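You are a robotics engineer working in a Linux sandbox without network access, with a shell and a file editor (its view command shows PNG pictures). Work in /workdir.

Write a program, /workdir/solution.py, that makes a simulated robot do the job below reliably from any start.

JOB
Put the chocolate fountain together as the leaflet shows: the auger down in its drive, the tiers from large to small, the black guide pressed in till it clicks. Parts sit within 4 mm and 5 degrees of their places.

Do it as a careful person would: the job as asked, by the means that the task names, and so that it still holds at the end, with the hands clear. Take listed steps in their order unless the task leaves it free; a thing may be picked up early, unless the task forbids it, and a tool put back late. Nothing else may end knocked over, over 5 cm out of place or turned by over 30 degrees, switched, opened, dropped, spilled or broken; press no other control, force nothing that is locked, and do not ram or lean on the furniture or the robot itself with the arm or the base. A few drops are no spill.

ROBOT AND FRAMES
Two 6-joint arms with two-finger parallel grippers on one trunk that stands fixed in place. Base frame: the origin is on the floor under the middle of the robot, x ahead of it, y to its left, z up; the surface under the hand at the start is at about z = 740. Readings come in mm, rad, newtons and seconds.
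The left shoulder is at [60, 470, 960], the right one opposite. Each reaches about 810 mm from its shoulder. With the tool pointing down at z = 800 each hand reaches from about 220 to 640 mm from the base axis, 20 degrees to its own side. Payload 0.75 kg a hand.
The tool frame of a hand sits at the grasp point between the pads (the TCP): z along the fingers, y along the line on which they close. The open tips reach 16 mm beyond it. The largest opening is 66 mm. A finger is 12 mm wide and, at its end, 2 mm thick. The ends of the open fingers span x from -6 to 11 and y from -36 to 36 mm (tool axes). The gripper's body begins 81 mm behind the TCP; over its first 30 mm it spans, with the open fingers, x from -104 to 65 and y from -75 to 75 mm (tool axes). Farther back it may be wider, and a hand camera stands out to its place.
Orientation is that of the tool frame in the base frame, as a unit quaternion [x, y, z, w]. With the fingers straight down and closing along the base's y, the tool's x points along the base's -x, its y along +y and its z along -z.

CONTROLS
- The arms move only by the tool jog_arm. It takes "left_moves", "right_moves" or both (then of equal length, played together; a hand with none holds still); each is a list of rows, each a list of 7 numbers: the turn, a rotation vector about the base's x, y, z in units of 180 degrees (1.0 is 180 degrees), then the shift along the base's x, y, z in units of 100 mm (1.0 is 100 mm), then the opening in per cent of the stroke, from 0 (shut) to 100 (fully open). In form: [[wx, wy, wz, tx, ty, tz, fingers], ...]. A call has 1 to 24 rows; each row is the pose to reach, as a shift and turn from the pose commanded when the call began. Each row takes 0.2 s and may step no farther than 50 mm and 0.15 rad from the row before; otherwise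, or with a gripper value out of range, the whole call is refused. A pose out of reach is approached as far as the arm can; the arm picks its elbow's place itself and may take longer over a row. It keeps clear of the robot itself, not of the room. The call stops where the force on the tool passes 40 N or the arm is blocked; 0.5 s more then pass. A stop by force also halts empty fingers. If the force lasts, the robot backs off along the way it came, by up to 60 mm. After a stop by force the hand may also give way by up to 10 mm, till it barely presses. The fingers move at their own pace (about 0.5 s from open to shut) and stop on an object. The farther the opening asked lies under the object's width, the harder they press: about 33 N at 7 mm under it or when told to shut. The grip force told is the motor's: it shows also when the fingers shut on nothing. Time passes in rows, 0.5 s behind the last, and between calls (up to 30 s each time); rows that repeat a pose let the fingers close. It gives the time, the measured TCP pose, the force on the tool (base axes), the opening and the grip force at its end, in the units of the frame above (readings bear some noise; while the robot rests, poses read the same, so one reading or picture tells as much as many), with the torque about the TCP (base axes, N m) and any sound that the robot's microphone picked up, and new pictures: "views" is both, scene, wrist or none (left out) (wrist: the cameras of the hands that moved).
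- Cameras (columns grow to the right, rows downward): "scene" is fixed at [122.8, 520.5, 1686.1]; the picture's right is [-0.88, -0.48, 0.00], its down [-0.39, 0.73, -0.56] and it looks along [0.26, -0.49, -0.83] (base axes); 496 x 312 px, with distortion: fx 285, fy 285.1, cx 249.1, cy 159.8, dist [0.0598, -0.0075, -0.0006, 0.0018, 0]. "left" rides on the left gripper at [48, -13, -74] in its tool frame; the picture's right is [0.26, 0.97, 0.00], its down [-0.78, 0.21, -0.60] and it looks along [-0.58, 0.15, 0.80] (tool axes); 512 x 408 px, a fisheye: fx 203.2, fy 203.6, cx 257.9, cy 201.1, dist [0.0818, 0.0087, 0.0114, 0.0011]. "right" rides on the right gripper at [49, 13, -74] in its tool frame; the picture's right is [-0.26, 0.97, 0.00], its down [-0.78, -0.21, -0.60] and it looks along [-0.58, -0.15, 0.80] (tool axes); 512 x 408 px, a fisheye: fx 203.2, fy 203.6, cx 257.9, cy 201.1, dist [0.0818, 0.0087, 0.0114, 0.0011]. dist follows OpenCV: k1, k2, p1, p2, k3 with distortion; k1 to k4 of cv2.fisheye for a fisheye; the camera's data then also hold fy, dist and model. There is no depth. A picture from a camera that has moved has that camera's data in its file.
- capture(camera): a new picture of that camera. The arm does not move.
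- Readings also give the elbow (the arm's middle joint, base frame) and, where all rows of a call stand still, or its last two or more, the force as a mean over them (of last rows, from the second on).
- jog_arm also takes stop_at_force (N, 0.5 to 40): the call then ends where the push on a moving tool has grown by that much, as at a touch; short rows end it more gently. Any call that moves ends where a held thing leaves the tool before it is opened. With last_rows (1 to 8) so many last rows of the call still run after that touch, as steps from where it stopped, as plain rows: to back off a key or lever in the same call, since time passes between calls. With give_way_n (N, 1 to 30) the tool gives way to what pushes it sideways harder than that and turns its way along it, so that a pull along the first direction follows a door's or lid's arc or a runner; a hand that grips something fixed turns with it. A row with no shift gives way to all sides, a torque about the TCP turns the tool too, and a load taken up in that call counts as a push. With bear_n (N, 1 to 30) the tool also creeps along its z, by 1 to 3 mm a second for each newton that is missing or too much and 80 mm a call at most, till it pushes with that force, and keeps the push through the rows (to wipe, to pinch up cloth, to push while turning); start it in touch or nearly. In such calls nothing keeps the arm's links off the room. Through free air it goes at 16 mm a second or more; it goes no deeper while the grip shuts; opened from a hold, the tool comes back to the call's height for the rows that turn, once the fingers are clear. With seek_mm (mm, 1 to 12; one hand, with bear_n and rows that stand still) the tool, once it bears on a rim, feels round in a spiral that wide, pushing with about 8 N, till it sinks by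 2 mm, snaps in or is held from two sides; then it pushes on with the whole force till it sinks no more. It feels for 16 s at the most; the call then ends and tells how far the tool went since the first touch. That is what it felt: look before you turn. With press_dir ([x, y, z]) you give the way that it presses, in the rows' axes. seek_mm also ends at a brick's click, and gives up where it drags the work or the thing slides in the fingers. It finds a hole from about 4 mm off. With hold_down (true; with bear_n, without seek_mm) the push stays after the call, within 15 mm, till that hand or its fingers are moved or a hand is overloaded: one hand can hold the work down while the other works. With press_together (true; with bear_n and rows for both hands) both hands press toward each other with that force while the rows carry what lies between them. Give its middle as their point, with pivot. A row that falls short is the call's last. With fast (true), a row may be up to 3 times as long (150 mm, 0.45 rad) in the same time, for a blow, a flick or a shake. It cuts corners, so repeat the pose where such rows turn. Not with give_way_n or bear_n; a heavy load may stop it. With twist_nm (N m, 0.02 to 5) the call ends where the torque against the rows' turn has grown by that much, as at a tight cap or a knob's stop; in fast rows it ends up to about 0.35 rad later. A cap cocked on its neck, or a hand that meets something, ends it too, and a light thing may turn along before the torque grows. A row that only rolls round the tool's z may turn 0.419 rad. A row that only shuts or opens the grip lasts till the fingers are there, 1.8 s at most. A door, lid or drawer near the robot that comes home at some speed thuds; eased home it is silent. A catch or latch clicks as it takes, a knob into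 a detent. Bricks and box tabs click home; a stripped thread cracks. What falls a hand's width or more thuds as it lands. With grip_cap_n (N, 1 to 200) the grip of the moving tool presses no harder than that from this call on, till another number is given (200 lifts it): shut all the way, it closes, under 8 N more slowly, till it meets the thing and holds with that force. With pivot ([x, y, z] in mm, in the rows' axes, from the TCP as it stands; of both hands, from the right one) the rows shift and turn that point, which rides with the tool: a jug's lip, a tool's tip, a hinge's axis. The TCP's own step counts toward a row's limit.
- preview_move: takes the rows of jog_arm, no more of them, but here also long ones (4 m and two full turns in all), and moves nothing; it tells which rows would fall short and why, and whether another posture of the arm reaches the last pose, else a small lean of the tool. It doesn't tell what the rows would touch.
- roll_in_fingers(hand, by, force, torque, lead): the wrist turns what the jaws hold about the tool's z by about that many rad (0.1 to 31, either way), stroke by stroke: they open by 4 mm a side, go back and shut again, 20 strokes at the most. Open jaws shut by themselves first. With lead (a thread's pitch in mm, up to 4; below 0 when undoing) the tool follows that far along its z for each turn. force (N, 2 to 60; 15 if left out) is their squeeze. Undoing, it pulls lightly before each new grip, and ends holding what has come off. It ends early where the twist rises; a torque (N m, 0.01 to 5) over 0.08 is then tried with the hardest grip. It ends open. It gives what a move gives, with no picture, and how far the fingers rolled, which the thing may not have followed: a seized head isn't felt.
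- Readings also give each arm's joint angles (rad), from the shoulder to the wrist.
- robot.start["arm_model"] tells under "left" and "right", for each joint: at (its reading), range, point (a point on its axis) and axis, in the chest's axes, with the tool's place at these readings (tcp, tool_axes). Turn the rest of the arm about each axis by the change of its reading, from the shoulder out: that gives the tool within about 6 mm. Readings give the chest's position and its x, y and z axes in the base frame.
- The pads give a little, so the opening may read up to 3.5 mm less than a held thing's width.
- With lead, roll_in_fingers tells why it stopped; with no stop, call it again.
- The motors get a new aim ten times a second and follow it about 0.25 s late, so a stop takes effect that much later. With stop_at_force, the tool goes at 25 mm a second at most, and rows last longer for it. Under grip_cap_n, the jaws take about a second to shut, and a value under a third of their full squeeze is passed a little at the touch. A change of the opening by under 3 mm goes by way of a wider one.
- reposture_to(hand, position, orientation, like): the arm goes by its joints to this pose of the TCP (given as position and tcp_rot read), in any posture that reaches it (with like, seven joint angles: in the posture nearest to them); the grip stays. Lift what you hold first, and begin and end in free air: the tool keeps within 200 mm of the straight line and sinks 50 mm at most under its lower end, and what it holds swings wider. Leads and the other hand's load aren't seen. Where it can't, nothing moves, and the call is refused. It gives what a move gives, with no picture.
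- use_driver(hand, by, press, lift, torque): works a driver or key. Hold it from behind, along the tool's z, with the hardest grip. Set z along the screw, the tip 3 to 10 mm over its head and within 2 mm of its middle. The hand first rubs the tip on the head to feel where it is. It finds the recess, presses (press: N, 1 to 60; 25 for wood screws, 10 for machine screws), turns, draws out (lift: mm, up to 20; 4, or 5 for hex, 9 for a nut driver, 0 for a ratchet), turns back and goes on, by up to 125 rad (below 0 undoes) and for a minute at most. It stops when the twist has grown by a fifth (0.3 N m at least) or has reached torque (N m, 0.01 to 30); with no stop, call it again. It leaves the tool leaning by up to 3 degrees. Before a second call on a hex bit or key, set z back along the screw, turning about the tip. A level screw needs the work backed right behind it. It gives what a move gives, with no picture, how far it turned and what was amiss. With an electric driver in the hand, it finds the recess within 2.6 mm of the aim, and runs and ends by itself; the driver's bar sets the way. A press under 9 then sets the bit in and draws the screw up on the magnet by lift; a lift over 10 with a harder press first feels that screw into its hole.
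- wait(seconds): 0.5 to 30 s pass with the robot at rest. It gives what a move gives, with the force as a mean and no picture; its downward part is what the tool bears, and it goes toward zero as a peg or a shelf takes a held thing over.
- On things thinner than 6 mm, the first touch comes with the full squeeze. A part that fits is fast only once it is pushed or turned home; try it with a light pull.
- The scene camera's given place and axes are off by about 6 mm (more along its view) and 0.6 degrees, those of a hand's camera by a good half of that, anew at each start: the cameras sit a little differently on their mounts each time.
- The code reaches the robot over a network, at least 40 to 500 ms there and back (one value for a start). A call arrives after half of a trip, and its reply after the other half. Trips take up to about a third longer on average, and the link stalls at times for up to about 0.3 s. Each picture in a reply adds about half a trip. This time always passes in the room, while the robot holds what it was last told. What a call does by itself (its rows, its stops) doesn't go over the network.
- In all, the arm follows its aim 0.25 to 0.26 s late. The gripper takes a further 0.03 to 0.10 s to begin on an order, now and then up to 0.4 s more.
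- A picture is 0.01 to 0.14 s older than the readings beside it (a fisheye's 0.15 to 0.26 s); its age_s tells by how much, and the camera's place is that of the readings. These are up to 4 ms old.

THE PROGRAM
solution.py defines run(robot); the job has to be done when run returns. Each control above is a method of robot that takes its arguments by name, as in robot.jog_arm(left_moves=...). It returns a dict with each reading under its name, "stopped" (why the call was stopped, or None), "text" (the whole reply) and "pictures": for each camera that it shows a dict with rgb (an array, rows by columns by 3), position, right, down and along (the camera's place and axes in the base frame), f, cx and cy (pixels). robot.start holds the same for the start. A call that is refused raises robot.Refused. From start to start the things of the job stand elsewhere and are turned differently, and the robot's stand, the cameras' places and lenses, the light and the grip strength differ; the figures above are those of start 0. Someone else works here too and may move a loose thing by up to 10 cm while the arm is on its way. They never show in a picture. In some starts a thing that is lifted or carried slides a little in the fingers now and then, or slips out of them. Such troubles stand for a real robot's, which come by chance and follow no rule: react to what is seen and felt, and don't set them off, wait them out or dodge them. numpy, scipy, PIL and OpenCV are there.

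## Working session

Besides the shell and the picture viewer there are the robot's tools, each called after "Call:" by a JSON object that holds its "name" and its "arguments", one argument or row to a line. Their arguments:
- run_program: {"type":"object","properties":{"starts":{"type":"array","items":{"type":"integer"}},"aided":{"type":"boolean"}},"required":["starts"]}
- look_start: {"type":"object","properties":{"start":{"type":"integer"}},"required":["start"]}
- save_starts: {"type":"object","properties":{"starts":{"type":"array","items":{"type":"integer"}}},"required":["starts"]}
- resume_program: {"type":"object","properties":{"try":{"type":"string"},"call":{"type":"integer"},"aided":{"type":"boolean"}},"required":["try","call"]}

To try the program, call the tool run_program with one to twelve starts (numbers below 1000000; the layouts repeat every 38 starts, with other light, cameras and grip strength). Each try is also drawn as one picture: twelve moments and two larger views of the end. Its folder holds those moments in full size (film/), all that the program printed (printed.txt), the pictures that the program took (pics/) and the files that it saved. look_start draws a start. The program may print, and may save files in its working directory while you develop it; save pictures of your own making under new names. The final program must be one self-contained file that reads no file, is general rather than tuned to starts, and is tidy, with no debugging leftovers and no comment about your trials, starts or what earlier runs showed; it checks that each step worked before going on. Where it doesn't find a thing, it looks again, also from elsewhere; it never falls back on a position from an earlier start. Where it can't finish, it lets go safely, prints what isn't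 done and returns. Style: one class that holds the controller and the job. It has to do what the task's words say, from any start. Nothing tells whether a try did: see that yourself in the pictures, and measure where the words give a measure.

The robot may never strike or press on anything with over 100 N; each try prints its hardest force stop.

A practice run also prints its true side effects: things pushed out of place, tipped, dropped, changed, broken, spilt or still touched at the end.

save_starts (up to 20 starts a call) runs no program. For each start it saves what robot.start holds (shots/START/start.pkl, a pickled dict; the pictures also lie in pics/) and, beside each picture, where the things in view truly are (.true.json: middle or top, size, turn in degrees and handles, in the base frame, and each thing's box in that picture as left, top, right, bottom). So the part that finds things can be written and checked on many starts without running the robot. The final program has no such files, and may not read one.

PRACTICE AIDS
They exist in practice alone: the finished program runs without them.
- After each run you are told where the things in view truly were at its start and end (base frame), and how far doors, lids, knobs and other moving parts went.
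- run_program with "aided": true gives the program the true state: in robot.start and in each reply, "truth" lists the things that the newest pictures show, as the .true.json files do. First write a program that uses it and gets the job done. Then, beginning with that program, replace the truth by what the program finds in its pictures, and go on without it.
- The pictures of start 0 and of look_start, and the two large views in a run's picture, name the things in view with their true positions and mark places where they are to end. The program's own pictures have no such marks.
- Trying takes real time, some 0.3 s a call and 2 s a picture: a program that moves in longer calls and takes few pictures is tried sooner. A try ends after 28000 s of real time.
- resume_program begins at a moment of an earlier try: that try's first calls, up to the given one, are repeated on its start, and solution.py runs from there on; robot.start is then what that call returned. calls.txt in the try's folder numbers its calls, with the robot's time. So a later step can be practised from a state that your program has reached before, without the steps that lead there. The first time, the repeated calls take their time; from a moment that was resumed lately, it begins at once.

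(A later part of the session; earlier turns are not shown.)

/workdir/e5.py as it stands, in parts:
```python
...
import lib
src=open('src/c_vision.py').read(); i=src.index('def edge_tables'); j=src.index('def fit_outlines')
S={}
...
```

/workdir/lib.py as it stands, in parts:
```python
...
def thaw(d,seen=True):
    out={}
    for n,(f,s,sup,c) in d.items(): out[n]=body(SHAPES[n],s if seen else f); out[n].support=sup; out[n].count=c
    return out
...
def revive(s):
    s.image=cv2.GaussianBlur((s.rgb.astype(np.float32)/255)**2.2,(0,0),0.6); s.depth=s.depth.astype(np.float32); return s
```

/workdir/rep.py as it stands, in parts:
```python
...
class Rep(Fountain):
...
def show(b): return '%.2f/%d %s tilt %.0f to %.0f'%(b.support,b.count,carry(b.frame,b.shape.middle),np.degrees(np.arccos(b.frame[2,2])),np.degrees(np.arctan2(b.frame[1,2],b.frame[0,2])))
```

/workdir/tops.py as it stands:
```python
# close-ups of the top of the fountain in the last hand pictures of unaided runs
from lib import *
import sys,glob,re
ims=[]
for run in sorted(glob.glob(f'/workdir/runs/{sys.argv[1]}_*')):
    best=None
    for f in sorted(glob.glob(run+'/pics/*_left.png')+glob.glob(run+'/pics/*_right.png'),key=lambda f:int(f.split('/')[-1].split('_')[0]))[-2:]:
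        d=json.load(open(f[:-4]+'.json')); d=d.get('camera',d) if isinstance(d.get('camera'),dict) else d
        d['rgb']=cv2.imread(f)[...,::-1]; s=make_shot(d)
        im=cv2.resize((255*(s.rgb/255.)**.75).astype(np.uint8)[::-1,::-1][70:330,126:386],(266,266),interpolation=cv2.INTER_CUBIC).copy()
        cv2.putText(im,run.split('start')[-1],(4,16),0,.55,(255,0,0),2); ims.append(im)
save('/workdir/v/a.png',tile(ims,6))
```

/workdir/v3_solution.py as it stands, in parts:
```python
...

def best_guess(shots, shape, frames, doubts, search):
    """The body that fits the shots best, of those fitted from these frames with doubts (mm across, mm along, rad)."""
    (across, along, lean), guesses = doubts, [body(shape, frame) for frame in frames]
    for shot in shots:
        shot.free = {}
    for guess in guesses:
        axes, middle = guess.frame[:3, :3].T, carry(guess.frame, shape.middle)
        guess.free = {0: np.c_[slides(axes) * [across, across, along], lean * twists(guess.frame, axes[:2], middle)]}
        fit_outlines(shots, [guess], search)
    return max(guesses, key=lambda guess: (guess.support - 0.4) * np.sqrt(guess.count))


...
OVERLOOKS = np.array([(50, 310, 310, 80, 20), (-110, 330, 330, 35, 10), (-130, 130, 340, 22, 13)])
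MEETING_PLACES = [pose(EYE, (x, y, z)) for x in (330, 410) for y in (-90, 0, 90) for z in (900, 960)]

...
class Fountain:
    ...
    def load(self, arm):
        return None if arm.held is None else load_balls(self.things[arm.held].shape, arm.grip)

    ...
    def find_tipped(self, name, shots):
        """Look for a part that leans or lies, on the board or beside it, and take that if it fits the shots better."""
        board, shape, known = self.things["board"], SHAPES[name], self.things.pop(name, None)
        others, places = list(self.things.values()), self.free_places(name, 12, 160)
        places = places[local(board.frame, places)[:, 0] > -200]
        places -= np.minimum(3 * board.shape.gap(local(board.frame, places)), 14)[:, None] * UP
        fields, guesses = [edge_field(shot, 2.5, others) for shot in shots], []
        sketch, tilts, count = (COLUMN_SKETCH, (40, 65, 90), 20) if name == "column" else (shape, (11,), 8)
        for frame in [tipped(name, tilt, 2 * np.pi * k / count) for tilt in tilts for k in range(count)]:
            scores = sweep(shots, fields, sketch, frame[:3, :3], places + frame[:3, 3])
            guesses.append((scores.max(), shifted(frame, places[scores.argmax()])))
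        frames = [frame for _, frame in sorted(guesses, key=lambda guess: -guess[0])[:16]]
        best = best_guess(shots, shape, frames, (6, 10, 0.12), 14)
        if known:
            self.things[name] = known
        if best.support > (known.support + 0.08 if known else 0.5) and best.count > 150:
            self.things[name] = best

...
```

```bash
cd /workdir && sed -n 175,400p src/h_handling.py
```

```text
    def draw_out(self, arm):
        """Draw a fallen part back along its own length and up, till it is clear even if it should swing down."""
        tool, along = self.tool(arm), unit(self.things[arm.held].frame[:3, 2] * [1, 1, 0])
        shifts = np.mgrid[-300:101:20, 160:241:20].reshape(2, -1).T @ [along, UP]
        paths = shifted(tool, shifts[:, None] * np.linspace(0.1, 1, 10)[:, None])
        costs = self.rate(arm, paths, arm.width, self.load(arm), ("leaflet",), None) + length(shifts) / 200
        costs += self.rate(arm, paths[:, -2:], arm.width, self.load(arm), (), None)
        if not np.isfinite(costs.min()):
            raise RuntimeError(f"the {arm.held} cannot be drawn clear")
        self.line(arm, paths[costs.argmin(), -1], 10)

    def over_seat(self, name):
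        """Whether a part is on the axis of the fountain, or over it."""
        return "base" in self.things and length((self.things[name].frame - self.things["base"].frame)[:2, 3]) < 20

    def lift(self, arm, height):
        """Raise the held part by so much, or clear of the fountain if it is on it."""
        if self.over_seat(arm.held):
            height = self.rise(arm.held) - self.miss(arm)[2]
        if height > 10:
            self.line(arm, shifted(self.tool(arm), height * UP), 10)

    def let_go(self, arm):
        name, arm.held = arm.held, None
        self.set_fingers(arm, self.span(arm, name) + 16)
        self.line(arm, backed(self.tool(arm), 45), 10)

    def bring(self, arm, frames, lift):
        """Carry the held part to just above the first of these frames that it can get to, and tell which."""
        if not frames:
            raise RuntimeError(f"no place to bring the {arm.held} to")
        return frames[self.travel(arm, *[shifted(frame, lift * UP) @ inverse(arm.grip) for frame in frames])]

    def put_on_board(self, arm, frames):
        name, frame = arm.held, self.bring(arm, frames, 40)
        self.measure(self.photograph(arm), {name: (1, 1, 0.015)}, 10)
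        self.line(arm, shifted(frame, 10 * UP) @ inverse(arm.grip), 8)
        self.line(arm, shifted(frame, -4 * UP) @ inverse(arm.grip), 3)
        self.things[name].frame = pose(frame[:3, :3], np.r_[(self.tool(arm) @ arm.grip)[:2, 3], frame[2, 3]])
        self.let_go(arm)
        self.confirm(name, self.photograph(arm), {name: (2, 0.3, 0.002)}, 10)
        self.line(arm, shifted(self.tool(arm), 30 * UP))

    def reachable(self, arm, places, count):
        """For each place, so many frames that the held part can be brought to there, with their costs."""
        for place in places:
            for cost, frame in self.ways_to(arm, place, 40)[:3 * count:3]:
                above = joints_for(arm.shoulder, shifted(frame, 40 * UP) @ inverse(arm.grip))
                if self.clearance(arm, above, arm.width, self.load(arm), others=[]) > 12:
                    yield cost, frame

    def meeting_frames(self, arm, places, in_air):
        """The frames of the held part at these places where the other hand can best take it."""
        options = []
        for cost, frame in self.reachable(arm, places, 3 if in_air else 1):
            others = [joints_for(arm.shoulder, frame @ inverse(arm.grip))] if in_air else []
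            options.append((cost + self.plan(self.other(arm), arm.held, frame, others)[0], frame))
        return [frame for cost, frame in sorted(options, key=lambda option: option[0]) if np.isfinite(cost)][:4]

    def pass_on(self, arm):
        """Bring the held part to the other hand: on the board if it can be stood there, else in the air."""
        name, places = arm.held, MEETING_PLACES
        if name != "auger":
            frames = self.meeting_frames(arm, self.board_places(name, self.arms), False)
            if frames:
                return self.put_on_board(arm, frames)
            rotations = spin(2, np.radians(np.arange(0, 360, 30))) @ (self.tool(arm) @ arm.grip)[:3, :3]
            places = [shifted(place, 60 * UP) @ pose(rotation) @ pose(EYE, -SHAPES[name].middle)
                      for place in MEETING_PLACES[1::2] for rotation in rotations]
        self.bring(arm, self.meeting_frames(arm, places, True), 0)
        return self.follow(arm, (1, 1, 0.015), 10)

    def set_down(self, arm):
        """Leave a held part on the board, laid flat if it cannot be stood up."""
        if arm.held:
            self.lift(arm, 0)
            spots = self.board_places(arm.held, [arm])
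            flat = [spot @ tipped(arm.held, 90, yaw) for spot in spots for yaw in (0, np.pi / 2, -np.pi / 2)]
            places = flat if arm.held == "auger" else spots + flat * (arm.held == "column")
            self.put_on_board(arm, [frame for _, frame in self.reachable(arm, places, 1)])

    def lay_off(self, arm):
        """Lower a part that is still held straight down till something bears it, and let go."""
        while arm.held:
            goal = shifted(self.tool(arm), -10 * UP)
            self.line(arm, goal, 4)
            if self.tool(arm)[2, 3] > goal[2, 3] + 6 or goal[2, 3] < BOARD_TOP + 10:
                self.let_go(arm)

    # ------------------------------------------------------------ fitting

    def goal(self, arm, height, shift=(0, 0), yaw=0.0):
        """The tool frame that puts the held part so high above its seat."""
        return self.seat(arm.held) @ pose(spin(2, arm.turn + yaw), np.r_[shift, height]) @ inverse(arm.grip)

    def miss(self, arm):
        """Where the mouth of the held part is, from its place on the seat."""
        mouth = PARTS[arm.held].mouth
        return local(self.seat(arm.held), carry(self.tool(arm) @ arm.grip, mouth)) - mouth

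    def watch_fit(self, arm, across):
        """Bring the other hand's camera to where it sees the held part meet the fountain, across a direction."""
        part, rise = PARTS[arm.held], self.rise(arm.held)
        level = part.gates[0 if arm.held == "auger" else -1] + part.mouth[2]
        points = [(x, y, level + z) for x, y in ((-25, 0), (25, 0), (0, -25), (0, 25)) for z in (-10, 30)]
        postures = [joints_for(arm.shoulder, self.goal(arm, height)) for height in (rise, rise / 2, 0, part.gates[-1])]
        return self.watch(self.other(arm), carry(self.seat(arm.held), points), postures, unit(across[:2]))

    def look_at_fit(self, arm, widely=False):
        """Measure the held part and the one it goes on with both hands; search widely if it is not where it was.

        The hand that holds the auger cannot see its tip, so the other one looks at that from two sides.
        """
        name, grip, shots = arm.held, arm.grip, self.photograph(*self.arms)
        eye = (self.tool(self.other(arm)) @ self.other(arm).mount)[:3, 3]
        if name == "auger" and self.miss(arm)[2] > 150 and self.watch_fit(arm, self.seat(name)[:3, 3] - eye):
            shots += self.photograph(self.other(arm))
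        under = {PARTS[name].on: (1, 0.1, 0)}
        if not widely:
            self.measure(shots, {name: (1, 1, 0.02), **under}, 6)
        if widely or self.things[name].support < 0.55:
            self.confirm(name, shots, {name: (1.8, 1.5, 0.05), **under}, 22)
        if name == "column" and self.doubtful(name):
            self.regain(arm, grip, shots)

    def align(self, arm, height):
        mouth = PARTS[arm.held].mouth
        self.lower(arm, height + 1)
        for _ in range(3):
            self.settle(arm, self.goal(arm, height), carry(arm.grip, mouth), 1.2)
            self.look_at_fit(arm)
            if length(self.miss(arm)[:2]) < 2.5:
                break
        self.settle(arm, self.goal(arm, height), carry(arm.grip, mouth), 0.8)

    def feel_round(self, arm, height, radius, swing):
        """Circle once with the held part under a light push, turning it to and fro by `swing`."""
        tools = [self.goal(arm, height - 0.2 * a, radius * np.array([np.cos(a), np.sin(a)]), swing * np.sin(a))
                 for a in np.linspace(0, 2 * np.pi, 13)] + [self.goal(arm, height - 2)]
        path = joints_for(arm.shoulder, np.array(tools))
        near = np.abs(np.nan_to_num(path) - self.joints(arm)).max(-1) < 1
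        self.drive(arm, np.vstack([self.joints(arm), path[near & (joint_room(path) > -0.12)]]), False)

    def lower(self, arm, height, gate=None):
        """Lower the held part in short strokes, feeling round where it catches; tell whether it got there.

        With a gate, it has got there once it is clearly below that height.
        """
        while self.miss(arm)[2] > height + 4:
            aim = max(self.miss(arm)[2] - 13, height)
            enough = gate - 4 if gate is not None and aim == height else aim + 5
            self.line(arm, self.goal(arm, aim), 3.5)
            for radius in (1.2, 2.2, 3.2):
                if self.miss(arm)[2] > enough:
                    self.feel_round(arm, aim, radius, 0.15 * radius * (arm.held == "auger" and aim < 30))
            if self.miss(arm)[2] > enough or aim == height:
                return self.miss(arm)[2] <= enough
        return True

    def thread(self, arm, gate):
        """Bring the held part past a narrow place."""
        for _ in range(4):
            self.align(arm, gate + 7)
            if self.lower(arm, max(gate - 8, -2), gate):
                return
            self.line(arm, self.goal(arm, self.miss(arm)[2] + 8), 4)
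            self.look_at_fit(arm, True)
        raise RuntimeError(f"the {arm.held} does not slide on")

    def fit(self, arm, ways):
        """Put the held part on its seat, turned as in one of these frames, while the other hand watches."""
        name, self.clicked = arm.held, False
        part, seat, rise = PARTS[name], self.seat(name), self.rise(name)
        frame = ways[self.travel(arm, *[shifted(frame, rise * UP) @ inverse(arm.grip) for frame in ways])]
        arm.turn = turn_of(seat[:3, :3].T @ frame[:3, :3])[2]
        self.watch_fit(arm, self.tool(arm)[:3, 2])
        self.look_at_fit(arm, True)
        for gate in part.gates:
            self.thread(arm, gate)
        self.lower(arm, 1)
        self.line(arm, self.goal(arm, -3), 4)
        self.look_at_fit(arm)
        if name == "guide":
            self.press(arm)
        elif self.miss(arm)[2] > 5:
            raise RuntimeError(f"the {name} does not go down to its seat")
        self.drive(arm, [self.joints(arm)], False)
        self.things[name].frame = self.seat(name) @ pose(spin(2, arm.turn * (name == "auger")))
        self.let_go(arm)
        if not self.inspect(name) or name not in self.done:
            raise RuntimeError(f"the {name} does not sit in its place")

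    def inspect(self, name):
        """Tell whether a loose part shows on the fountain; it counts as done if it sits right there."""
        thing, shots = self.things[name], self.photograph(*self.arms)
        self.measure(shots, {name: (1, 3, 0.03)}, 12)
        miss = inverse(self.seat(name)) @ thing.frame
        upright = miss[2, 2] > np.cos(np.radians(4))
        seated = upright and abs(miss[2, 3]) < 4 and length(miss[:2, 3]) < 7
        if thing.support > 0.35 and seated and (self.clicked or name != "guide"):
            thing.frame = self.seat(name) @ pose(spin(2, turn_of(miss[:3, :3])[2]))
            self.done.append(name)
        return thing.support > 0.35

    def press(self, arm):
        """Press the held guide straight down, a little harder each time, till it clicks."""
        for force in (4, 8, 12, 16):
            if not self.clicked:
                self.drive(arm, [joints_for(arm.shoulder, shifted(self.tool(arm), -2 * UP))] * 3, False, -force * UP)
        if not self.clicked:
            raise RuntimeError("the guide does not click")
```

```bash
cd /workdir && cp -r src src_v3 && python - <<'E'
def sub(f,a,b):
    s=open(f).read(); assert s.count(a)==1,(f,a); open(f,'w').write(s.replace(a,b))
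sub('src/c_vision.py','''def best_guess(shots, shape, frames, doubts, search):
    """The body that fits the shots best, of those fitted from these frames with doubts (mm across, mm along, rad)."""
''','''def best_guess(shots, shape, frames, doubts, search, least=0):
    """The body that fits the shots best, of those fitted from these frames with doubts (mm across, mm along, rad).

    Those that show fewer than `least` edge points come last.
    """
''')
sub('src/c_vision.py','key=lambda guess: (guess.support - 0.4) * np.sqrt(guess.count))','key=lambda guess: (guess.count >= least, (guess.support - 0.4) * np.sqrt(guess.count)))')
sub('src/i_survey.py','''        """Look for a part that leans or lies, on the board or beside it, and take that if it fits the shots better."""
''','''        """Look for a part that leans or lies, on the board or beside it, and take that if it fits the shots better.

        A part that was missing has to fit about two thirds as well as the other things do in these shots.
        """
''')
sub('src/i_survey.py','''        best = best_guess(shots, shape, frames, (6, 10, 0.12), 14)
        if known:
            self.things[name] = known
        if best.support > (known.support + 0.08 if known else 0.5) and best.count > 150:
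''','''        best = best_guess(shots, shape, frames, (6, 10, 0.12), 14, FEWEST_EDGES)
        enough = np.clip(0.66 * np.median([thing.support for thing in others]), 0.42, 0.5)
        if known:
            self.things[name], enough = known, known.support + 0.08
        if best.support > enough and best.count >= FEWEST_EDGES:
''')
sub('src/e_parts.py','''MEETING_PLACES =''','''FEWEST_EDGES = 150
MEETING_PLACES =''')
E
bash build.sh; awk 'length>120' solution.py; diff v3_solution.py solution.py; cp solution.py v4_solution.py
cat > e21.py <<'E'
from rep import *
for a in sys.argv[1:]:
    f=Rep.__new__(Rep); d=load(a); f.things=thaw(d['things'],False); f.find_tipped('column',[revive(x) for x in d['shots']]); print(a,'column' in f.things and show(f.things['column']),flush=True)
E
export OMP_NUM_THREADS=1; (python e21.py v/tip604_{3,6,9}_co.pkl & python e21.py v/tip604_{12,15,18}_co.pkl; wait)
```

```text
1548 solution.py
396,397c396,400
< def best_guess(shots, shape, frames, doubts, search):
<     """The body that fits the shots best, of those fitted from these frames with doubts (mm across, mm along, rad)."""
---
> def best_guess(shots, shape, frames, doubts, search, least=0):
>     """The body that fits the shots best, of those fitted from these frames with doubts (mm across, mm along, rad).
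> 
>     Those that show fewer than `least` edge points come last.
>     """
405c408
<     return max(guesses, key=lambda guess: (guess.support - 0.4) * np.sqrt(guess.count))
---
>     return max(guesses, key=lambda guess: (guess.count >= least, (guess.support - 0.4) * np.sqrt(guess.count)))
636a640
> FEWEST_EDGES = 150
1376c1380,1383
<         """Look for a part that leans or lies, on the board or beside it, and take that if it fits the shots better."""
---
>         """Look for a part that leans or lies, on the board or beside it, and take that if it fits the shots better.
> 
>         A part that was missing has to fit about two thirds as well as the other things do in these shots.
>         """
1387c1394,1395
<         best = best_guess(shots, shape, frames, (6, 10, 0.12), 14)
---
>         best = best_guess(shots, shape, frames, (6, 10, 0.12), 14, FEWEST_EDGES)
>         enough = np.clip(0.66 * np.median([thing.support for thing in others]), 0.42, 0.5)
1389,1390c1397,1398
<             self.things[name] = known
<         if best.support > (known.support + 0.08 if known else 0.5) and best.count > 150:
---
>             self.things[name], enough = known, known.support + 0.08
>         if best.support > enough and best.count >= FEWEST_EDGES:
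v/tip604_3_co.pkl 0.50/733 [ 772.7 -209.2  764.1] tilt 90 to -10
v/tip604_12_co.pkl 0.47/728 [ 773.8 -207.9  759.6] tilt 90 to -9
v/tip604_6_co.pkl 0.45/893 [ 772.1 -208.7  761.1] tilt 91 to -10
v/tip604_15_co.pkl 0.45/711 [ 771.4 -208.5  762.9] tilt 91 to -9
v/tip604_9_co.pkl 0.48/927 [ 770.8 -208.7  762.5] tilt 91 to -10
v/tip604_18_co.pkl 0.51/616 [ 771.1 -208.4  763.4] tilt 91 to -9
```

Call:
{"name": "run_program", "arguments": {
  "starts": [604,642,680,718,756,653,691,679,700,701,702,703]
}}

```text
start 604: the program ran to its end; ended at 1041 s after 541 calls; force stops 0; side effects: none; picture: runs/042_start604/film.png
truly, at the start (base frame, mm): fountain base middle [556.0, 33.0, 802.0], turned -89.0 degrees; fountain basin middle [523.0, 248.0, 773.0], turned -89.0 degrees; fountain column middle [777.0, -201.0, 765.0], turned 81.0 degrees; fountain auger middle [556.0, -282.0, 861.0], turned -89.0 degrees; large tier middle [375.0, -376.0, 775.0], turned -106.0 degrees; middle tier middle [512.0, -156.0, 772.0], turned 166.0 degrees; small tier middle [362.0, 126.0, 771.0], turned 167.0 degrees; fountain crown middle [352.0, 364.0, 768.0], turned -10.0 degrees; auger guide middle [407.0, 1.0, 771.0], turned 29.0 degrees; auger holder middle [556.0, -282.0, 776.0], turned -89.0 degrees; walnut serving board middle [476.0, 32.0, 747.0], turned -89.0 degrees
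truly, at the end (base frame, mm): fountain base middle [556.0, 33.0, 802.0], turned -89.0 degrees; fountain basin middle [562.0, 32.0, 848.0], turned -82.0 degrees; fountain column middle [562.0, 32.0, 924.0], turned 26.0 degrees; large tier middle [563.0, 33.0, 903.0], turned -1.0 degrees; middle tier middle [563.0, 33.0, 945.0], turned -148.0 degrees; small tier middle [562.0, 32.0, 984.0], turned -140.0 degrees; fountain crown middle [562.0, 32.0, 1019.0], turned 57.0 degrees; auger guide middle [566.0, 33.0, 1031.0], turned 12.0 degrees; auger holder middle [556.0, -282.0, 776.0], turned -89.0 degrees
The fountain is assembled and its guide has clicked.

start 642: the program ran to its end; ended at 1412 s after 617 calls; force stops 0; side effects: none; picture: runs/042_start642/film.png
truly, at the start (base frame, mm): fountain base middle [556.0, 33.0, 802.0], turned -89.0 degrees; fountain basin middle [523.0, 248.0, 773.0], turned -89.0 degrees; fountain column middle [777.0, -201.0, 765.0], turned 81.0 degrees; fountain auger middle [556.0, -282.0, 861.0], turned -89.0 degrees; large tier middle [375.0, -376.0, 775.0], turned -106.0 degrees; middle tier middle [512.0, -156.0, 772.0], turned 166.0 degrees; small tier middle [362.0, 126.0, 771.0], turned 167.0 degrees; fountain crown middle [352.0, 364.0, 768.0], turned -10.0 degrees; auger guide middle [407.0, 1.0, 771.0], turned 29.0 degrees; walnut serving board middle [476.0, 32.0, 747.0], turned -89.0 degrees; auger holder middle [556.0, -282.0, 776.0], turned -89.0 degrees
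truly, at the end (base frame, mm): fountain base middle [556.0, 33.0, 802.0], turned -89.0 degrees; fountain basin middle [561.0, 32.0, 848.0], turned -76.0 degrees; fountain column middle [561.0, 32.0, 924.0], turned -113.0 degrees; large tier middle [562.0, 32.0, 903.0], turned -1.0 degrees; middle tier middle [561.0, 31.0, 945.0], turned -148.0 degrees; small tier middle [561.0, 31.0, 984.0], turned -138.0 degrees; fountain crown middle [561.0, 31.0, 1019.0], turned 57.0 degrees; auger guide middle [564.0, 33.0, 1031.0], turned 19.0 degrees; auger holder middle [556.0, -282.0, 776.0], turned -89.0 degrees
column: no free way for the right arm
The fountain is assembled and its guide has clicked.

start 680: the program ran to its end; ended at 934 s after 507 calls; force stops 0; side effects: none; picture: runs/042_start680/film.png
truly, at the start (base frame, mm): fountain base middle [556.0, 33.0, 802.0], turned -89.0 degrees; fountain basin middle [523.0, 248.0, 773.0], turned -89.0 degrees; fountain column middle [777.0, -201.0, 765.0], turned 81.0 degrees; fountain auger middle [556.0, -282.0, 861.0], turned -89.0 degrees; large tier middle [375.0, -376.0, 775.0], turned -106.0 degrees; middle tier middle [512.0, -156.0, 772.0], turned 166.0 degrees; small tier middle [362.0, 126.0, 771.0], turned 167.0 degrees; fountain crown middle [352.0, 364.0, 768.0], turned -10.0 degrees; auger guide middle [407.0, 1.0, 771.0], turned 29.0 degrees; walnut serving board middle [476.0, 32.0, 747.0], turned -89.0 degrees; auger holder middle [556.0, -282.0, 776.0], turned -89.0 degrees
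truly, at the end (base frame, mm): fountain base middle [556.0, 33.0, 802.0], turned -89.0 degrees; fountain basin middle [561.0, 32.0, 848.0], turned -81.0 degrees; fountain column middle [561.0, 32.0, 924.0], turned 49.0 degrees; large tier middle [561.0, 32.0, 903.0], turned -1.0 degrees; middle tier middle [561.0, 33.0, 945.0], turned -149.0 degrees; small tier middle [561.0, 33.0, 984.0], turned -136.0 degrees; fountain crown middle [561.0, 32.0, 1019.0], turned -118.0 degrees; auger guide middle [565.0, 32.0, 1031.0], turned -1.0 degrees; auger holder middle [556.0, -282.0, 776.0], turned -89.0 degrees
The fountain is assembled and its guide has clicked.

start 718: the program ran to its end; ended at 976 s after 539 calls; force stops 0; side effects: none; picture: runs/042_start718/film.png
truly, at the start (base frame, mm): fountain base middle [556.0, 33.0, 802.0], turned -89.0 degrees; fountain basin middle [523.0, 248.0, 773.0], turned -89.0 degrees; fountain column middle [777.0, -201.0, 765.0], turned 81.0 degrees; fountain auger middle [556.0, -282.0, 861.0], turned -89.0 degrees; large tier middle [375.0, -376.0, 775.0], turned -106.0 degrees; middle tier middle [512.0, -156.0, 772.0], turned 166.0 degrees; small tier middle [362.0, 126.0, 771.0], turned 167.0 degrees; fountain crown middle [352.0, 364.0, 768.0], turned -10.0 degrees; auger guide middle [407.0, 1.0, 771.0], turned 29.0 degrees; walnut serving board middle [476.0, 32.0, 747.0], turned -89.0 degrees; auger holder middle [556.0, -282.0, 776.0], turned -89.0 degrees
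truly, at the end (base frame, mm): fountain base middle [556.0, 33.0, 802.0], turned -89.0 degrees; fountain basin middle [561.0, 33.0, 848.0], turned -79.0 degrees; fountain column middle [561.0, 33.0, 924.0], turned 27.0 degrees; large tier middle [561.0, 33.0, 903.0], turned -1.0 degrees; middle tier middle [561.0, 33.0, 945.0], turned -148.0 degrees; small tier middle [561.0, 33.0, 984.0], turned -140.0 degrees; fountain crown middle [561.0, 33.0, 1019.0], turned -116.0 degrees; auger guide middle [565.0, 34.0, 1031.0], turned 13.0 degrees; auger holder middle [556.0, -282.0, 776.0], turned -89.0 degrees
The fountain is assembled and its guide has clicked.

start 756: the program ran to its end; ended at 1271 s after 602 calls; force stops 0; side effects: none; picture: runs/042_start756/film.png
truly, at the start (base frame, mm): fountain base middle [556.0, 33.0, 802.0], turned -89.0 degrees; fountain basin middle [523.0, 248.0, 773.0], turned -89.0 degrees; fountain column middle [777.0, -201.0, 765.0], turned 81.0 degrees; fountain auger middle [556.0, -282.0, 861.0], turned -89.0 degrees; large tier middle [375.0, -376.0, 775.0], turned -106.0 degrees; middle tier middle [512.0, -156.0, 772.0], turned 166.0 degrees; small tier middle [362.0, 126.0, 771.0], turned 167.0 degrees; fountain crown middle [352.0, 364.0, 768.0], turned -10.0 degrees; auger guide middle [407.0, 1.0, 771.0], turned 29.0 degrees; walnut serving board middle [476.0, 32.0, 747.0], turned -89.0 degrees; auger holder middle [556.0, -282.0, 776.0], turned -89.0 degrees
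truly, at the end (base frame, mm): fountain base middle [556.0, 33.0, 802.0], turned -89.0 degrees; fountain basin middle [561.0, 33.0, 848.0], turned -72.0 degrees; fountain column middle [561.0, 33.0, 924.0], turned -148.0 degrees; large tier middle [561.0, 33.0, 903.0], turned -13.0 degrees; middle tier middle [561.0, 33.0, 945.0], turned -157.0 degrees; small tier middle [561.0, 33.0, 984.0], turned -132.0 degrees; fountain crown middle [561.0, 32.0, 1019.0], turned -117.0 degrees; auger guide middle [565.0, 33.0, 1031.0], turned 10.0 degrees; auger holder middle [557.0, -282.0, 776.0], turned -89.0 degrees
basin: the basin is not where it was expected
The fountain is assembled and its guide has clicked.

start 653: the program ran to its end; ended at 1164 s after 528 calls; force stops 0; side effects: none; picture: runs/042_start653/film.png
truly, at the start (base frame, mm): fountain base middle [541.0, 44.0, 802.0], turned -91.0 degrees; fountain basin middle [522.0, 357.0, 773.0], turned 71.0 degrees; fountain column middle [720.0, -135.0, 818.0], turned -114.0 degrees; fountain auger middle [532.0, -271.0, 861.0], turned -91.0 degrees; large tier middle [385.0, -349.0, 775.0], turned -88.0 degrees; middle tier middle [354.0, -76.0, 772.0], turned 155.0 degrees; small tier middle [358.0, 176.0, 771.0], turned -91.0 degrees; fountain crown middle [305.0, 320.0, 768.0], turned -91.0 degrees; auger guide middle [427.0, 78.0, 771.0], turned -94.0 degrees; walnut serving board middle [461.0, 45.0, 747.0], turned -91.0 degrees; auger holder middle [532.0, -271.0, 776.0], turned -91.0 degrees
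truly, at the end (base frame, mm): fountain base middle [541.0, 44.0, 802.0], turned -91.0 degrees; fountain basin middle [546.0, 43.0, 848.0], turned 61.0 degrees; fountain column middle [547.0, 43.0, 924.0], turned -124.0 degrees; large tier middle [547.0, 42.0, 903.0], turned -142.0 degrees; middle tier middle [547.0, 42.0, 945.0], turned 162.0 degrees; small tier middle [547.0, 43.0, 984.0], turned -39.0 degrees; fountain crown middle [547.0, 42.0, 1019.0], turned -23.0 degrees; auger guide middle [545.0, 39.0, 1031.0], turned -117.0 degrees; auger holder middle [531.0, -271.0, 776.0], turned -90.0 degrees
The fountain is assembled and its guide has clicked.

start 691: the program ran to its end; ended at 1053 s after 538 calls; force stops 0; side effects: none; picture: runs/042_start691/film.png
truly, at the start (base frame, mm): fountain base middle [541.0, 44.0, 802.0], turned -91.0 degrees; fountain basin middle [522.0, 357.0, 773.0], turned 71.0 degrees; fountain column middle [720.0, -134.0, 818.0], turned -114.0 degrees; fountain auger middle [533.0, -271.0, 861.0], turned -91.0 degrees; large tier middle [385.0, -349.0, 775.0], turned -88.0 degrees; middle tier middle [354.0, -76.0, 772.0], turned 155.0 degrees; small tier middle [357.0, 176.0, 771.0], turned -91.0 degrees; fountain crown middle [305.0, 320.0, 768.0], turned -91.0 degrees; auger guide middle [427.0, 78.0, 771.0], turned -94.0 degrees; walnut serving board middle [461.0, 45.0, 747.0], turned -91.0 degrees; auger holder middle [533.0, -271.0, 776.0], turned -91.0 degrees
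truly, at the end (base frame, mm): fountain base middle [541.0, 44.0, 802.0], turned -91.0 degrees; fountain basin middle [545.0, 44.0, 848.0], turned 61.0 degrees; fountain column middle [546.0, 43.0, 924.0], turned -116.0 degrees; large tier middle [546.0, 43.0, 903.0], turned -142.0 degrees; middle tier middle [546.0, 44.0, 945.0], turned 162.0 degrees; small tier middle [545.0, 44.0, 984.0], turned -39.0 degrees; fountain crown middle [546.0, 43.0, 1019.0], turned -24.0 degrees; auger guide middle [544.0, 40.0, 1031.0], turned -117.0 degrees; auger holder middle [534.0, -271.0, 776.0], turned -90.0 degrees
The fountain is assembled and its guide has clicked.

start 679: the program ran to its end; ended at 821 s after 457 calls; force stops 0; side effects: none; picture: runs/042_start679/film.png
truly, at the start (base frame, mm): fountain base middle [580.0, -2.0, 802.0], turned 137.0 degrees; fountain basin middle [570.0, 249.0, 773.0], turned -81.0 degrees; fountain column middle [643.0, -201.0, 846.0], turned -83.0 degrees; fountain auger middle [550.0, -238.0, 861.0], turned -89.0 degrees; large tier middle [352.0, -333.0, 772.0], turned -10.0 degrees; middle tier middle [371.0, -110.0, 772.0], turned 107.0 degrees; small tier middle [321.0, 170.0, 771.0], turned -100.0 degrees; fountain crown middle [356.0, 386.0, 768.0], turned -4.0 degrees; auger guide middle [409.0, 63.0, 771.0], turned 147.0 degrees; auger holder middle [550.0, -238.0, 776.0], turned -89.0 degrees; walnut serving board middle [467.0, 75.0, 747.0], turned -89.0 degrees
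truly, at the end (base frame, mm): fountain base middle [580.0, -2.0, 802.0], turned 137.0 degrees; fountain basin middle [577.0, -6.0, 848.0], turned -73.0 degrees; fountain column middle [577.0, -6.0, 924.0], turned -98.0 degrees; large tier middle [577.0, -5.0, 903.0], turned 105.0 degrees; middle tier middle [577.0, -6.0, 945.0], turned 55.0 degrees; small tier middle [576.0, -6.0, 984.0], turned -25.0 degrees; fountain crown middle [577.0, -5.0, 1019.0], turned 64.0 degrees; auger guide middle [575.0, -2.0, 1031.0], turned 110.0 degrees
The fountain is assembled and its guide has clicked.

start 700: the program ran to its end; ended at 905 s after 497 calls; force stops 0; side effects: none; picture: runs/042_start700/film.png
truly, at the start (base frame, mm): fountain base middle [589.0, -73.0, 802.0], turned 176.0 degrees; fountain basin middle [582.0, 232.0, 773.0], turned 177.0 degrees; fountain column middle [652.0, -299.0, 846.0], turned 39.0 degrees; fountain auger middle [573.0, -316.0, 861.0], turned -88.0 degrees; large tier middle [400.0, -374.0, 775.0], turned 71.0 degrees; middle tier middle [419.0, -158.0, 772.0], turned -88.0 degrees; small tier middle [413.0, 139.0, 771.0], turned -17.0 degrees; fountain crown middle [385.0, 289.0, 768.0], turned -172.0 degrees; auger guide middle [395.0, 30.0, 771.0], turned 24.0 degrees; walnut serving board middle [490.0, -4.0, 747.0], turned -88.0 degrees; auger holder middle [573.0, -316.0, 776.0], turned -88.0 degrees
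truly, at the end (base frame, mm): fountain base middle [589.0, -73.0, 802.0], turned 176.0 degrees; fountain basin middle [589.0, -78.0, 848.0], turned -166.0 degrees; fountain column middle [588.0, -78.0, 924.0], turned 34.0 degrees; large tier middle [589.0, -78.0, 903.0], turned 148.0 degrees; middle tier middle [589.0, -79.0, 945.0], turned -132.0 degrees; small tier middle [588.0, -78.0, 984.0], turned -45.0 degrees; fountain crown middle [589.0, -78.0, 1019.0], turned -80.0 degrees; auger guide middle [592.0, -76.0, 1031.0], turned 31.0 degrees; auger holder middle [571.0, -317.0, 776.0], turned -89.0 degrees
crown: the crown is not where it was expected
The fountain is assembled and its guide has clicked.

start 701: the program ran to its end; ended at 883 s after 473 calls; force stops 0; side effects: none; picture: runs/042_start701/film.png
truly, at the start (base frame, mm): fountain base middle [570.0, 57.0, 802.0], turned -95.0 degrees; fountain basin middle [545.0, 398.0, 773.0], turned 58.0 degrees; fountain column middle [622.0, -103.0, 846.0], turned 170.0 degrees; fountain auger middle [539.0, -158.0, 861.0], turned -90.0 degrees; large tier middle [383.0, -188.0, 775.0], turned 94.0 degrees; middle tier middle [394.0, -31.0, 772.0], turned -101.0 degrees; small tier middle [328.0, 275.0, 771.0], turned 154.0 degrees; fountain crown middle [355.0, 472.0, 768.0], turned 139.0 degrees; auger guide middle [576.0, 208.0, 771.0], turned -110.0 degrees; auger holder middle [539.0, -158.0, 776.0], turned -90.0 degrees; walnut serving board middle [462.0, 157.0, 747.0], turned -90.0 degrees
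truly, at the end (base frame, mm): fountain base middle [570.0, 57.0, 802.0], turned -95.0 degrees; fountain basin middle [576.0, 57.0, 848.0], turned 55.0 degrees; fountain column middle [576.0, 57.0, 924.0], turned -152.0 degrees; large tier middle [576.0, 56.0, 903.0], turned 134.0 degrees; middle tier middle [576.0, 57.0, 945.0], turned -96.0 degrees; small tier middle [575.0, 57.0, 984.0], turned -144.0 degrees; fountain crown middle [576.0, 57.0, 1019.0], turned 23.0 degrees; auger guide middle [576.0, 53.0, 1031.0], turned -88.0 degrees
The fountain is assembled and its guide has clicked.

start 702: the program ran to its end; ended at 1091 s after 561 calls; force stops 0; side effects: none; picture: runs/042_start702/film.png
truly, at the start (base frame, mm): fountain base middle [593.0, 52.0, 802.0], turned -72.0 degrees; fountain basin middle [538.0, 312.0, 773.0], turned 2.0 degrees; fountain column middle [595.0, -121.0, 846.0], turned 4.0 degrees; fountain auger middle [548.0, -205.0, 861.0], turned -90.0 degrees; large tier middle [388.0, -215.0, 775.0], turned -155.0 degrees; middle tier middle [381.0, -18.0, 772.0], turned -58.0 degrees; small tier middle [332.0, 253.0, 771.0], turned -110.0 degrees; fountain crown middle [365.0, 414.0, 768.0], turned 76.0 degrees; auger guide middle [384.0, 94.0, 771.0], turned 147.0 degrees; walnut serving board middle [473.0, 110.0, 747.0], turned -90.0 degrees; auger holder middle [548.0, -205.0, 776.0], turned -90.0 degrees
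truly, at the end (base frame, mm): fountain base middle [593.0, 52.0, 802.0], turned -72.0 degrees; fountain basin middle [599.0, 53.0, 848.0], turned 8.0 degrees; fountain column middle [599.0, 53.0, 924.0], turned 37.0 degrees; large tier middle [599.0, 53.0, 903.0], turned -115.0 degrees; middle tier middle [600.0, 53.0, 945.0], turned -48.0 degrees; small tier middle [599.0, 53.0, 984.0], turned -25.0 degrees; fountain crown middle [599.0, 53.0, 1019.0], turned 131.0 degrees; auger guide middle [598.0, 57.0, 1031.0], turned 102.0 degrees
crown: the crown is not where it was expected
The fountain is assembled and its guide has clicked.

start 703: the program ran to its end; ended at 780 s after 451 calls; force stops 0; side effects: none; picture: runs/042_start703/film.png
truly, at the start (base frame, mm): fountain base middle [525.0, 72.0, 802.0], turned -88.0 degrees; fountain basin middle [488.0, 286.0, 773.0], turned -88.0 degrees; fountain column middle [613.0, -48.0, 846.0], turned 88.0 degrees; fountain auger middle [531.0, -243.0, 861.0], turned -88.0 degrees; large tier middle [332.0, -244.0, 775.0], turned 177.0 degrees; middle tier middle [316.0, -56.0, 772.0], turned -132.0 degrees; small tier middle [336.0, 195.0, 771.0], turned -88.0 degrees; fountain crown middle [353.0, 95.0, 768.0], turned 55.0 degrees; auger guide middle [279.0, 102.0, 771.0], turned -135.0 degrees; auger holder middle [531.0, -243.0, 776.0], turned -88.0 degrees; walnut serving board middle [445.0, 69.0, 747.0], turned -88.0 degrees
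truly, at the end (base frame, mm): fountain base middle [525.0, 72.0, 802.0], turned -88.0 degrees; fountain basin middle [531.0, 72.0, 848.0], turned -88.0 degrees; fountain column middle [531.0, 72.0, 924.0], turned 117.0 degrees; large tier middle [531.0, 73.0, 903.0], turned -86.0 degrees; middle tier middle [531.0, 72.0, 945.0], turned -110.0 degrees; small tier middle [531.0, 72.0, 984.0], turned -22.0 degrees; fountain crown middle [532.0, 71.0, 1019.0], turned 71.0 degrees; auger guide middle [533.0, 68.0, 1031.0], turned -68.0 degrees; auger holder middle [531.0, -242.0, 776.0], turned -88.0 degrees
The fountain is assembled and its guide has clicked.
```

```bash
cd /workdir && python tops.py 042
```

```text
(no output)
```

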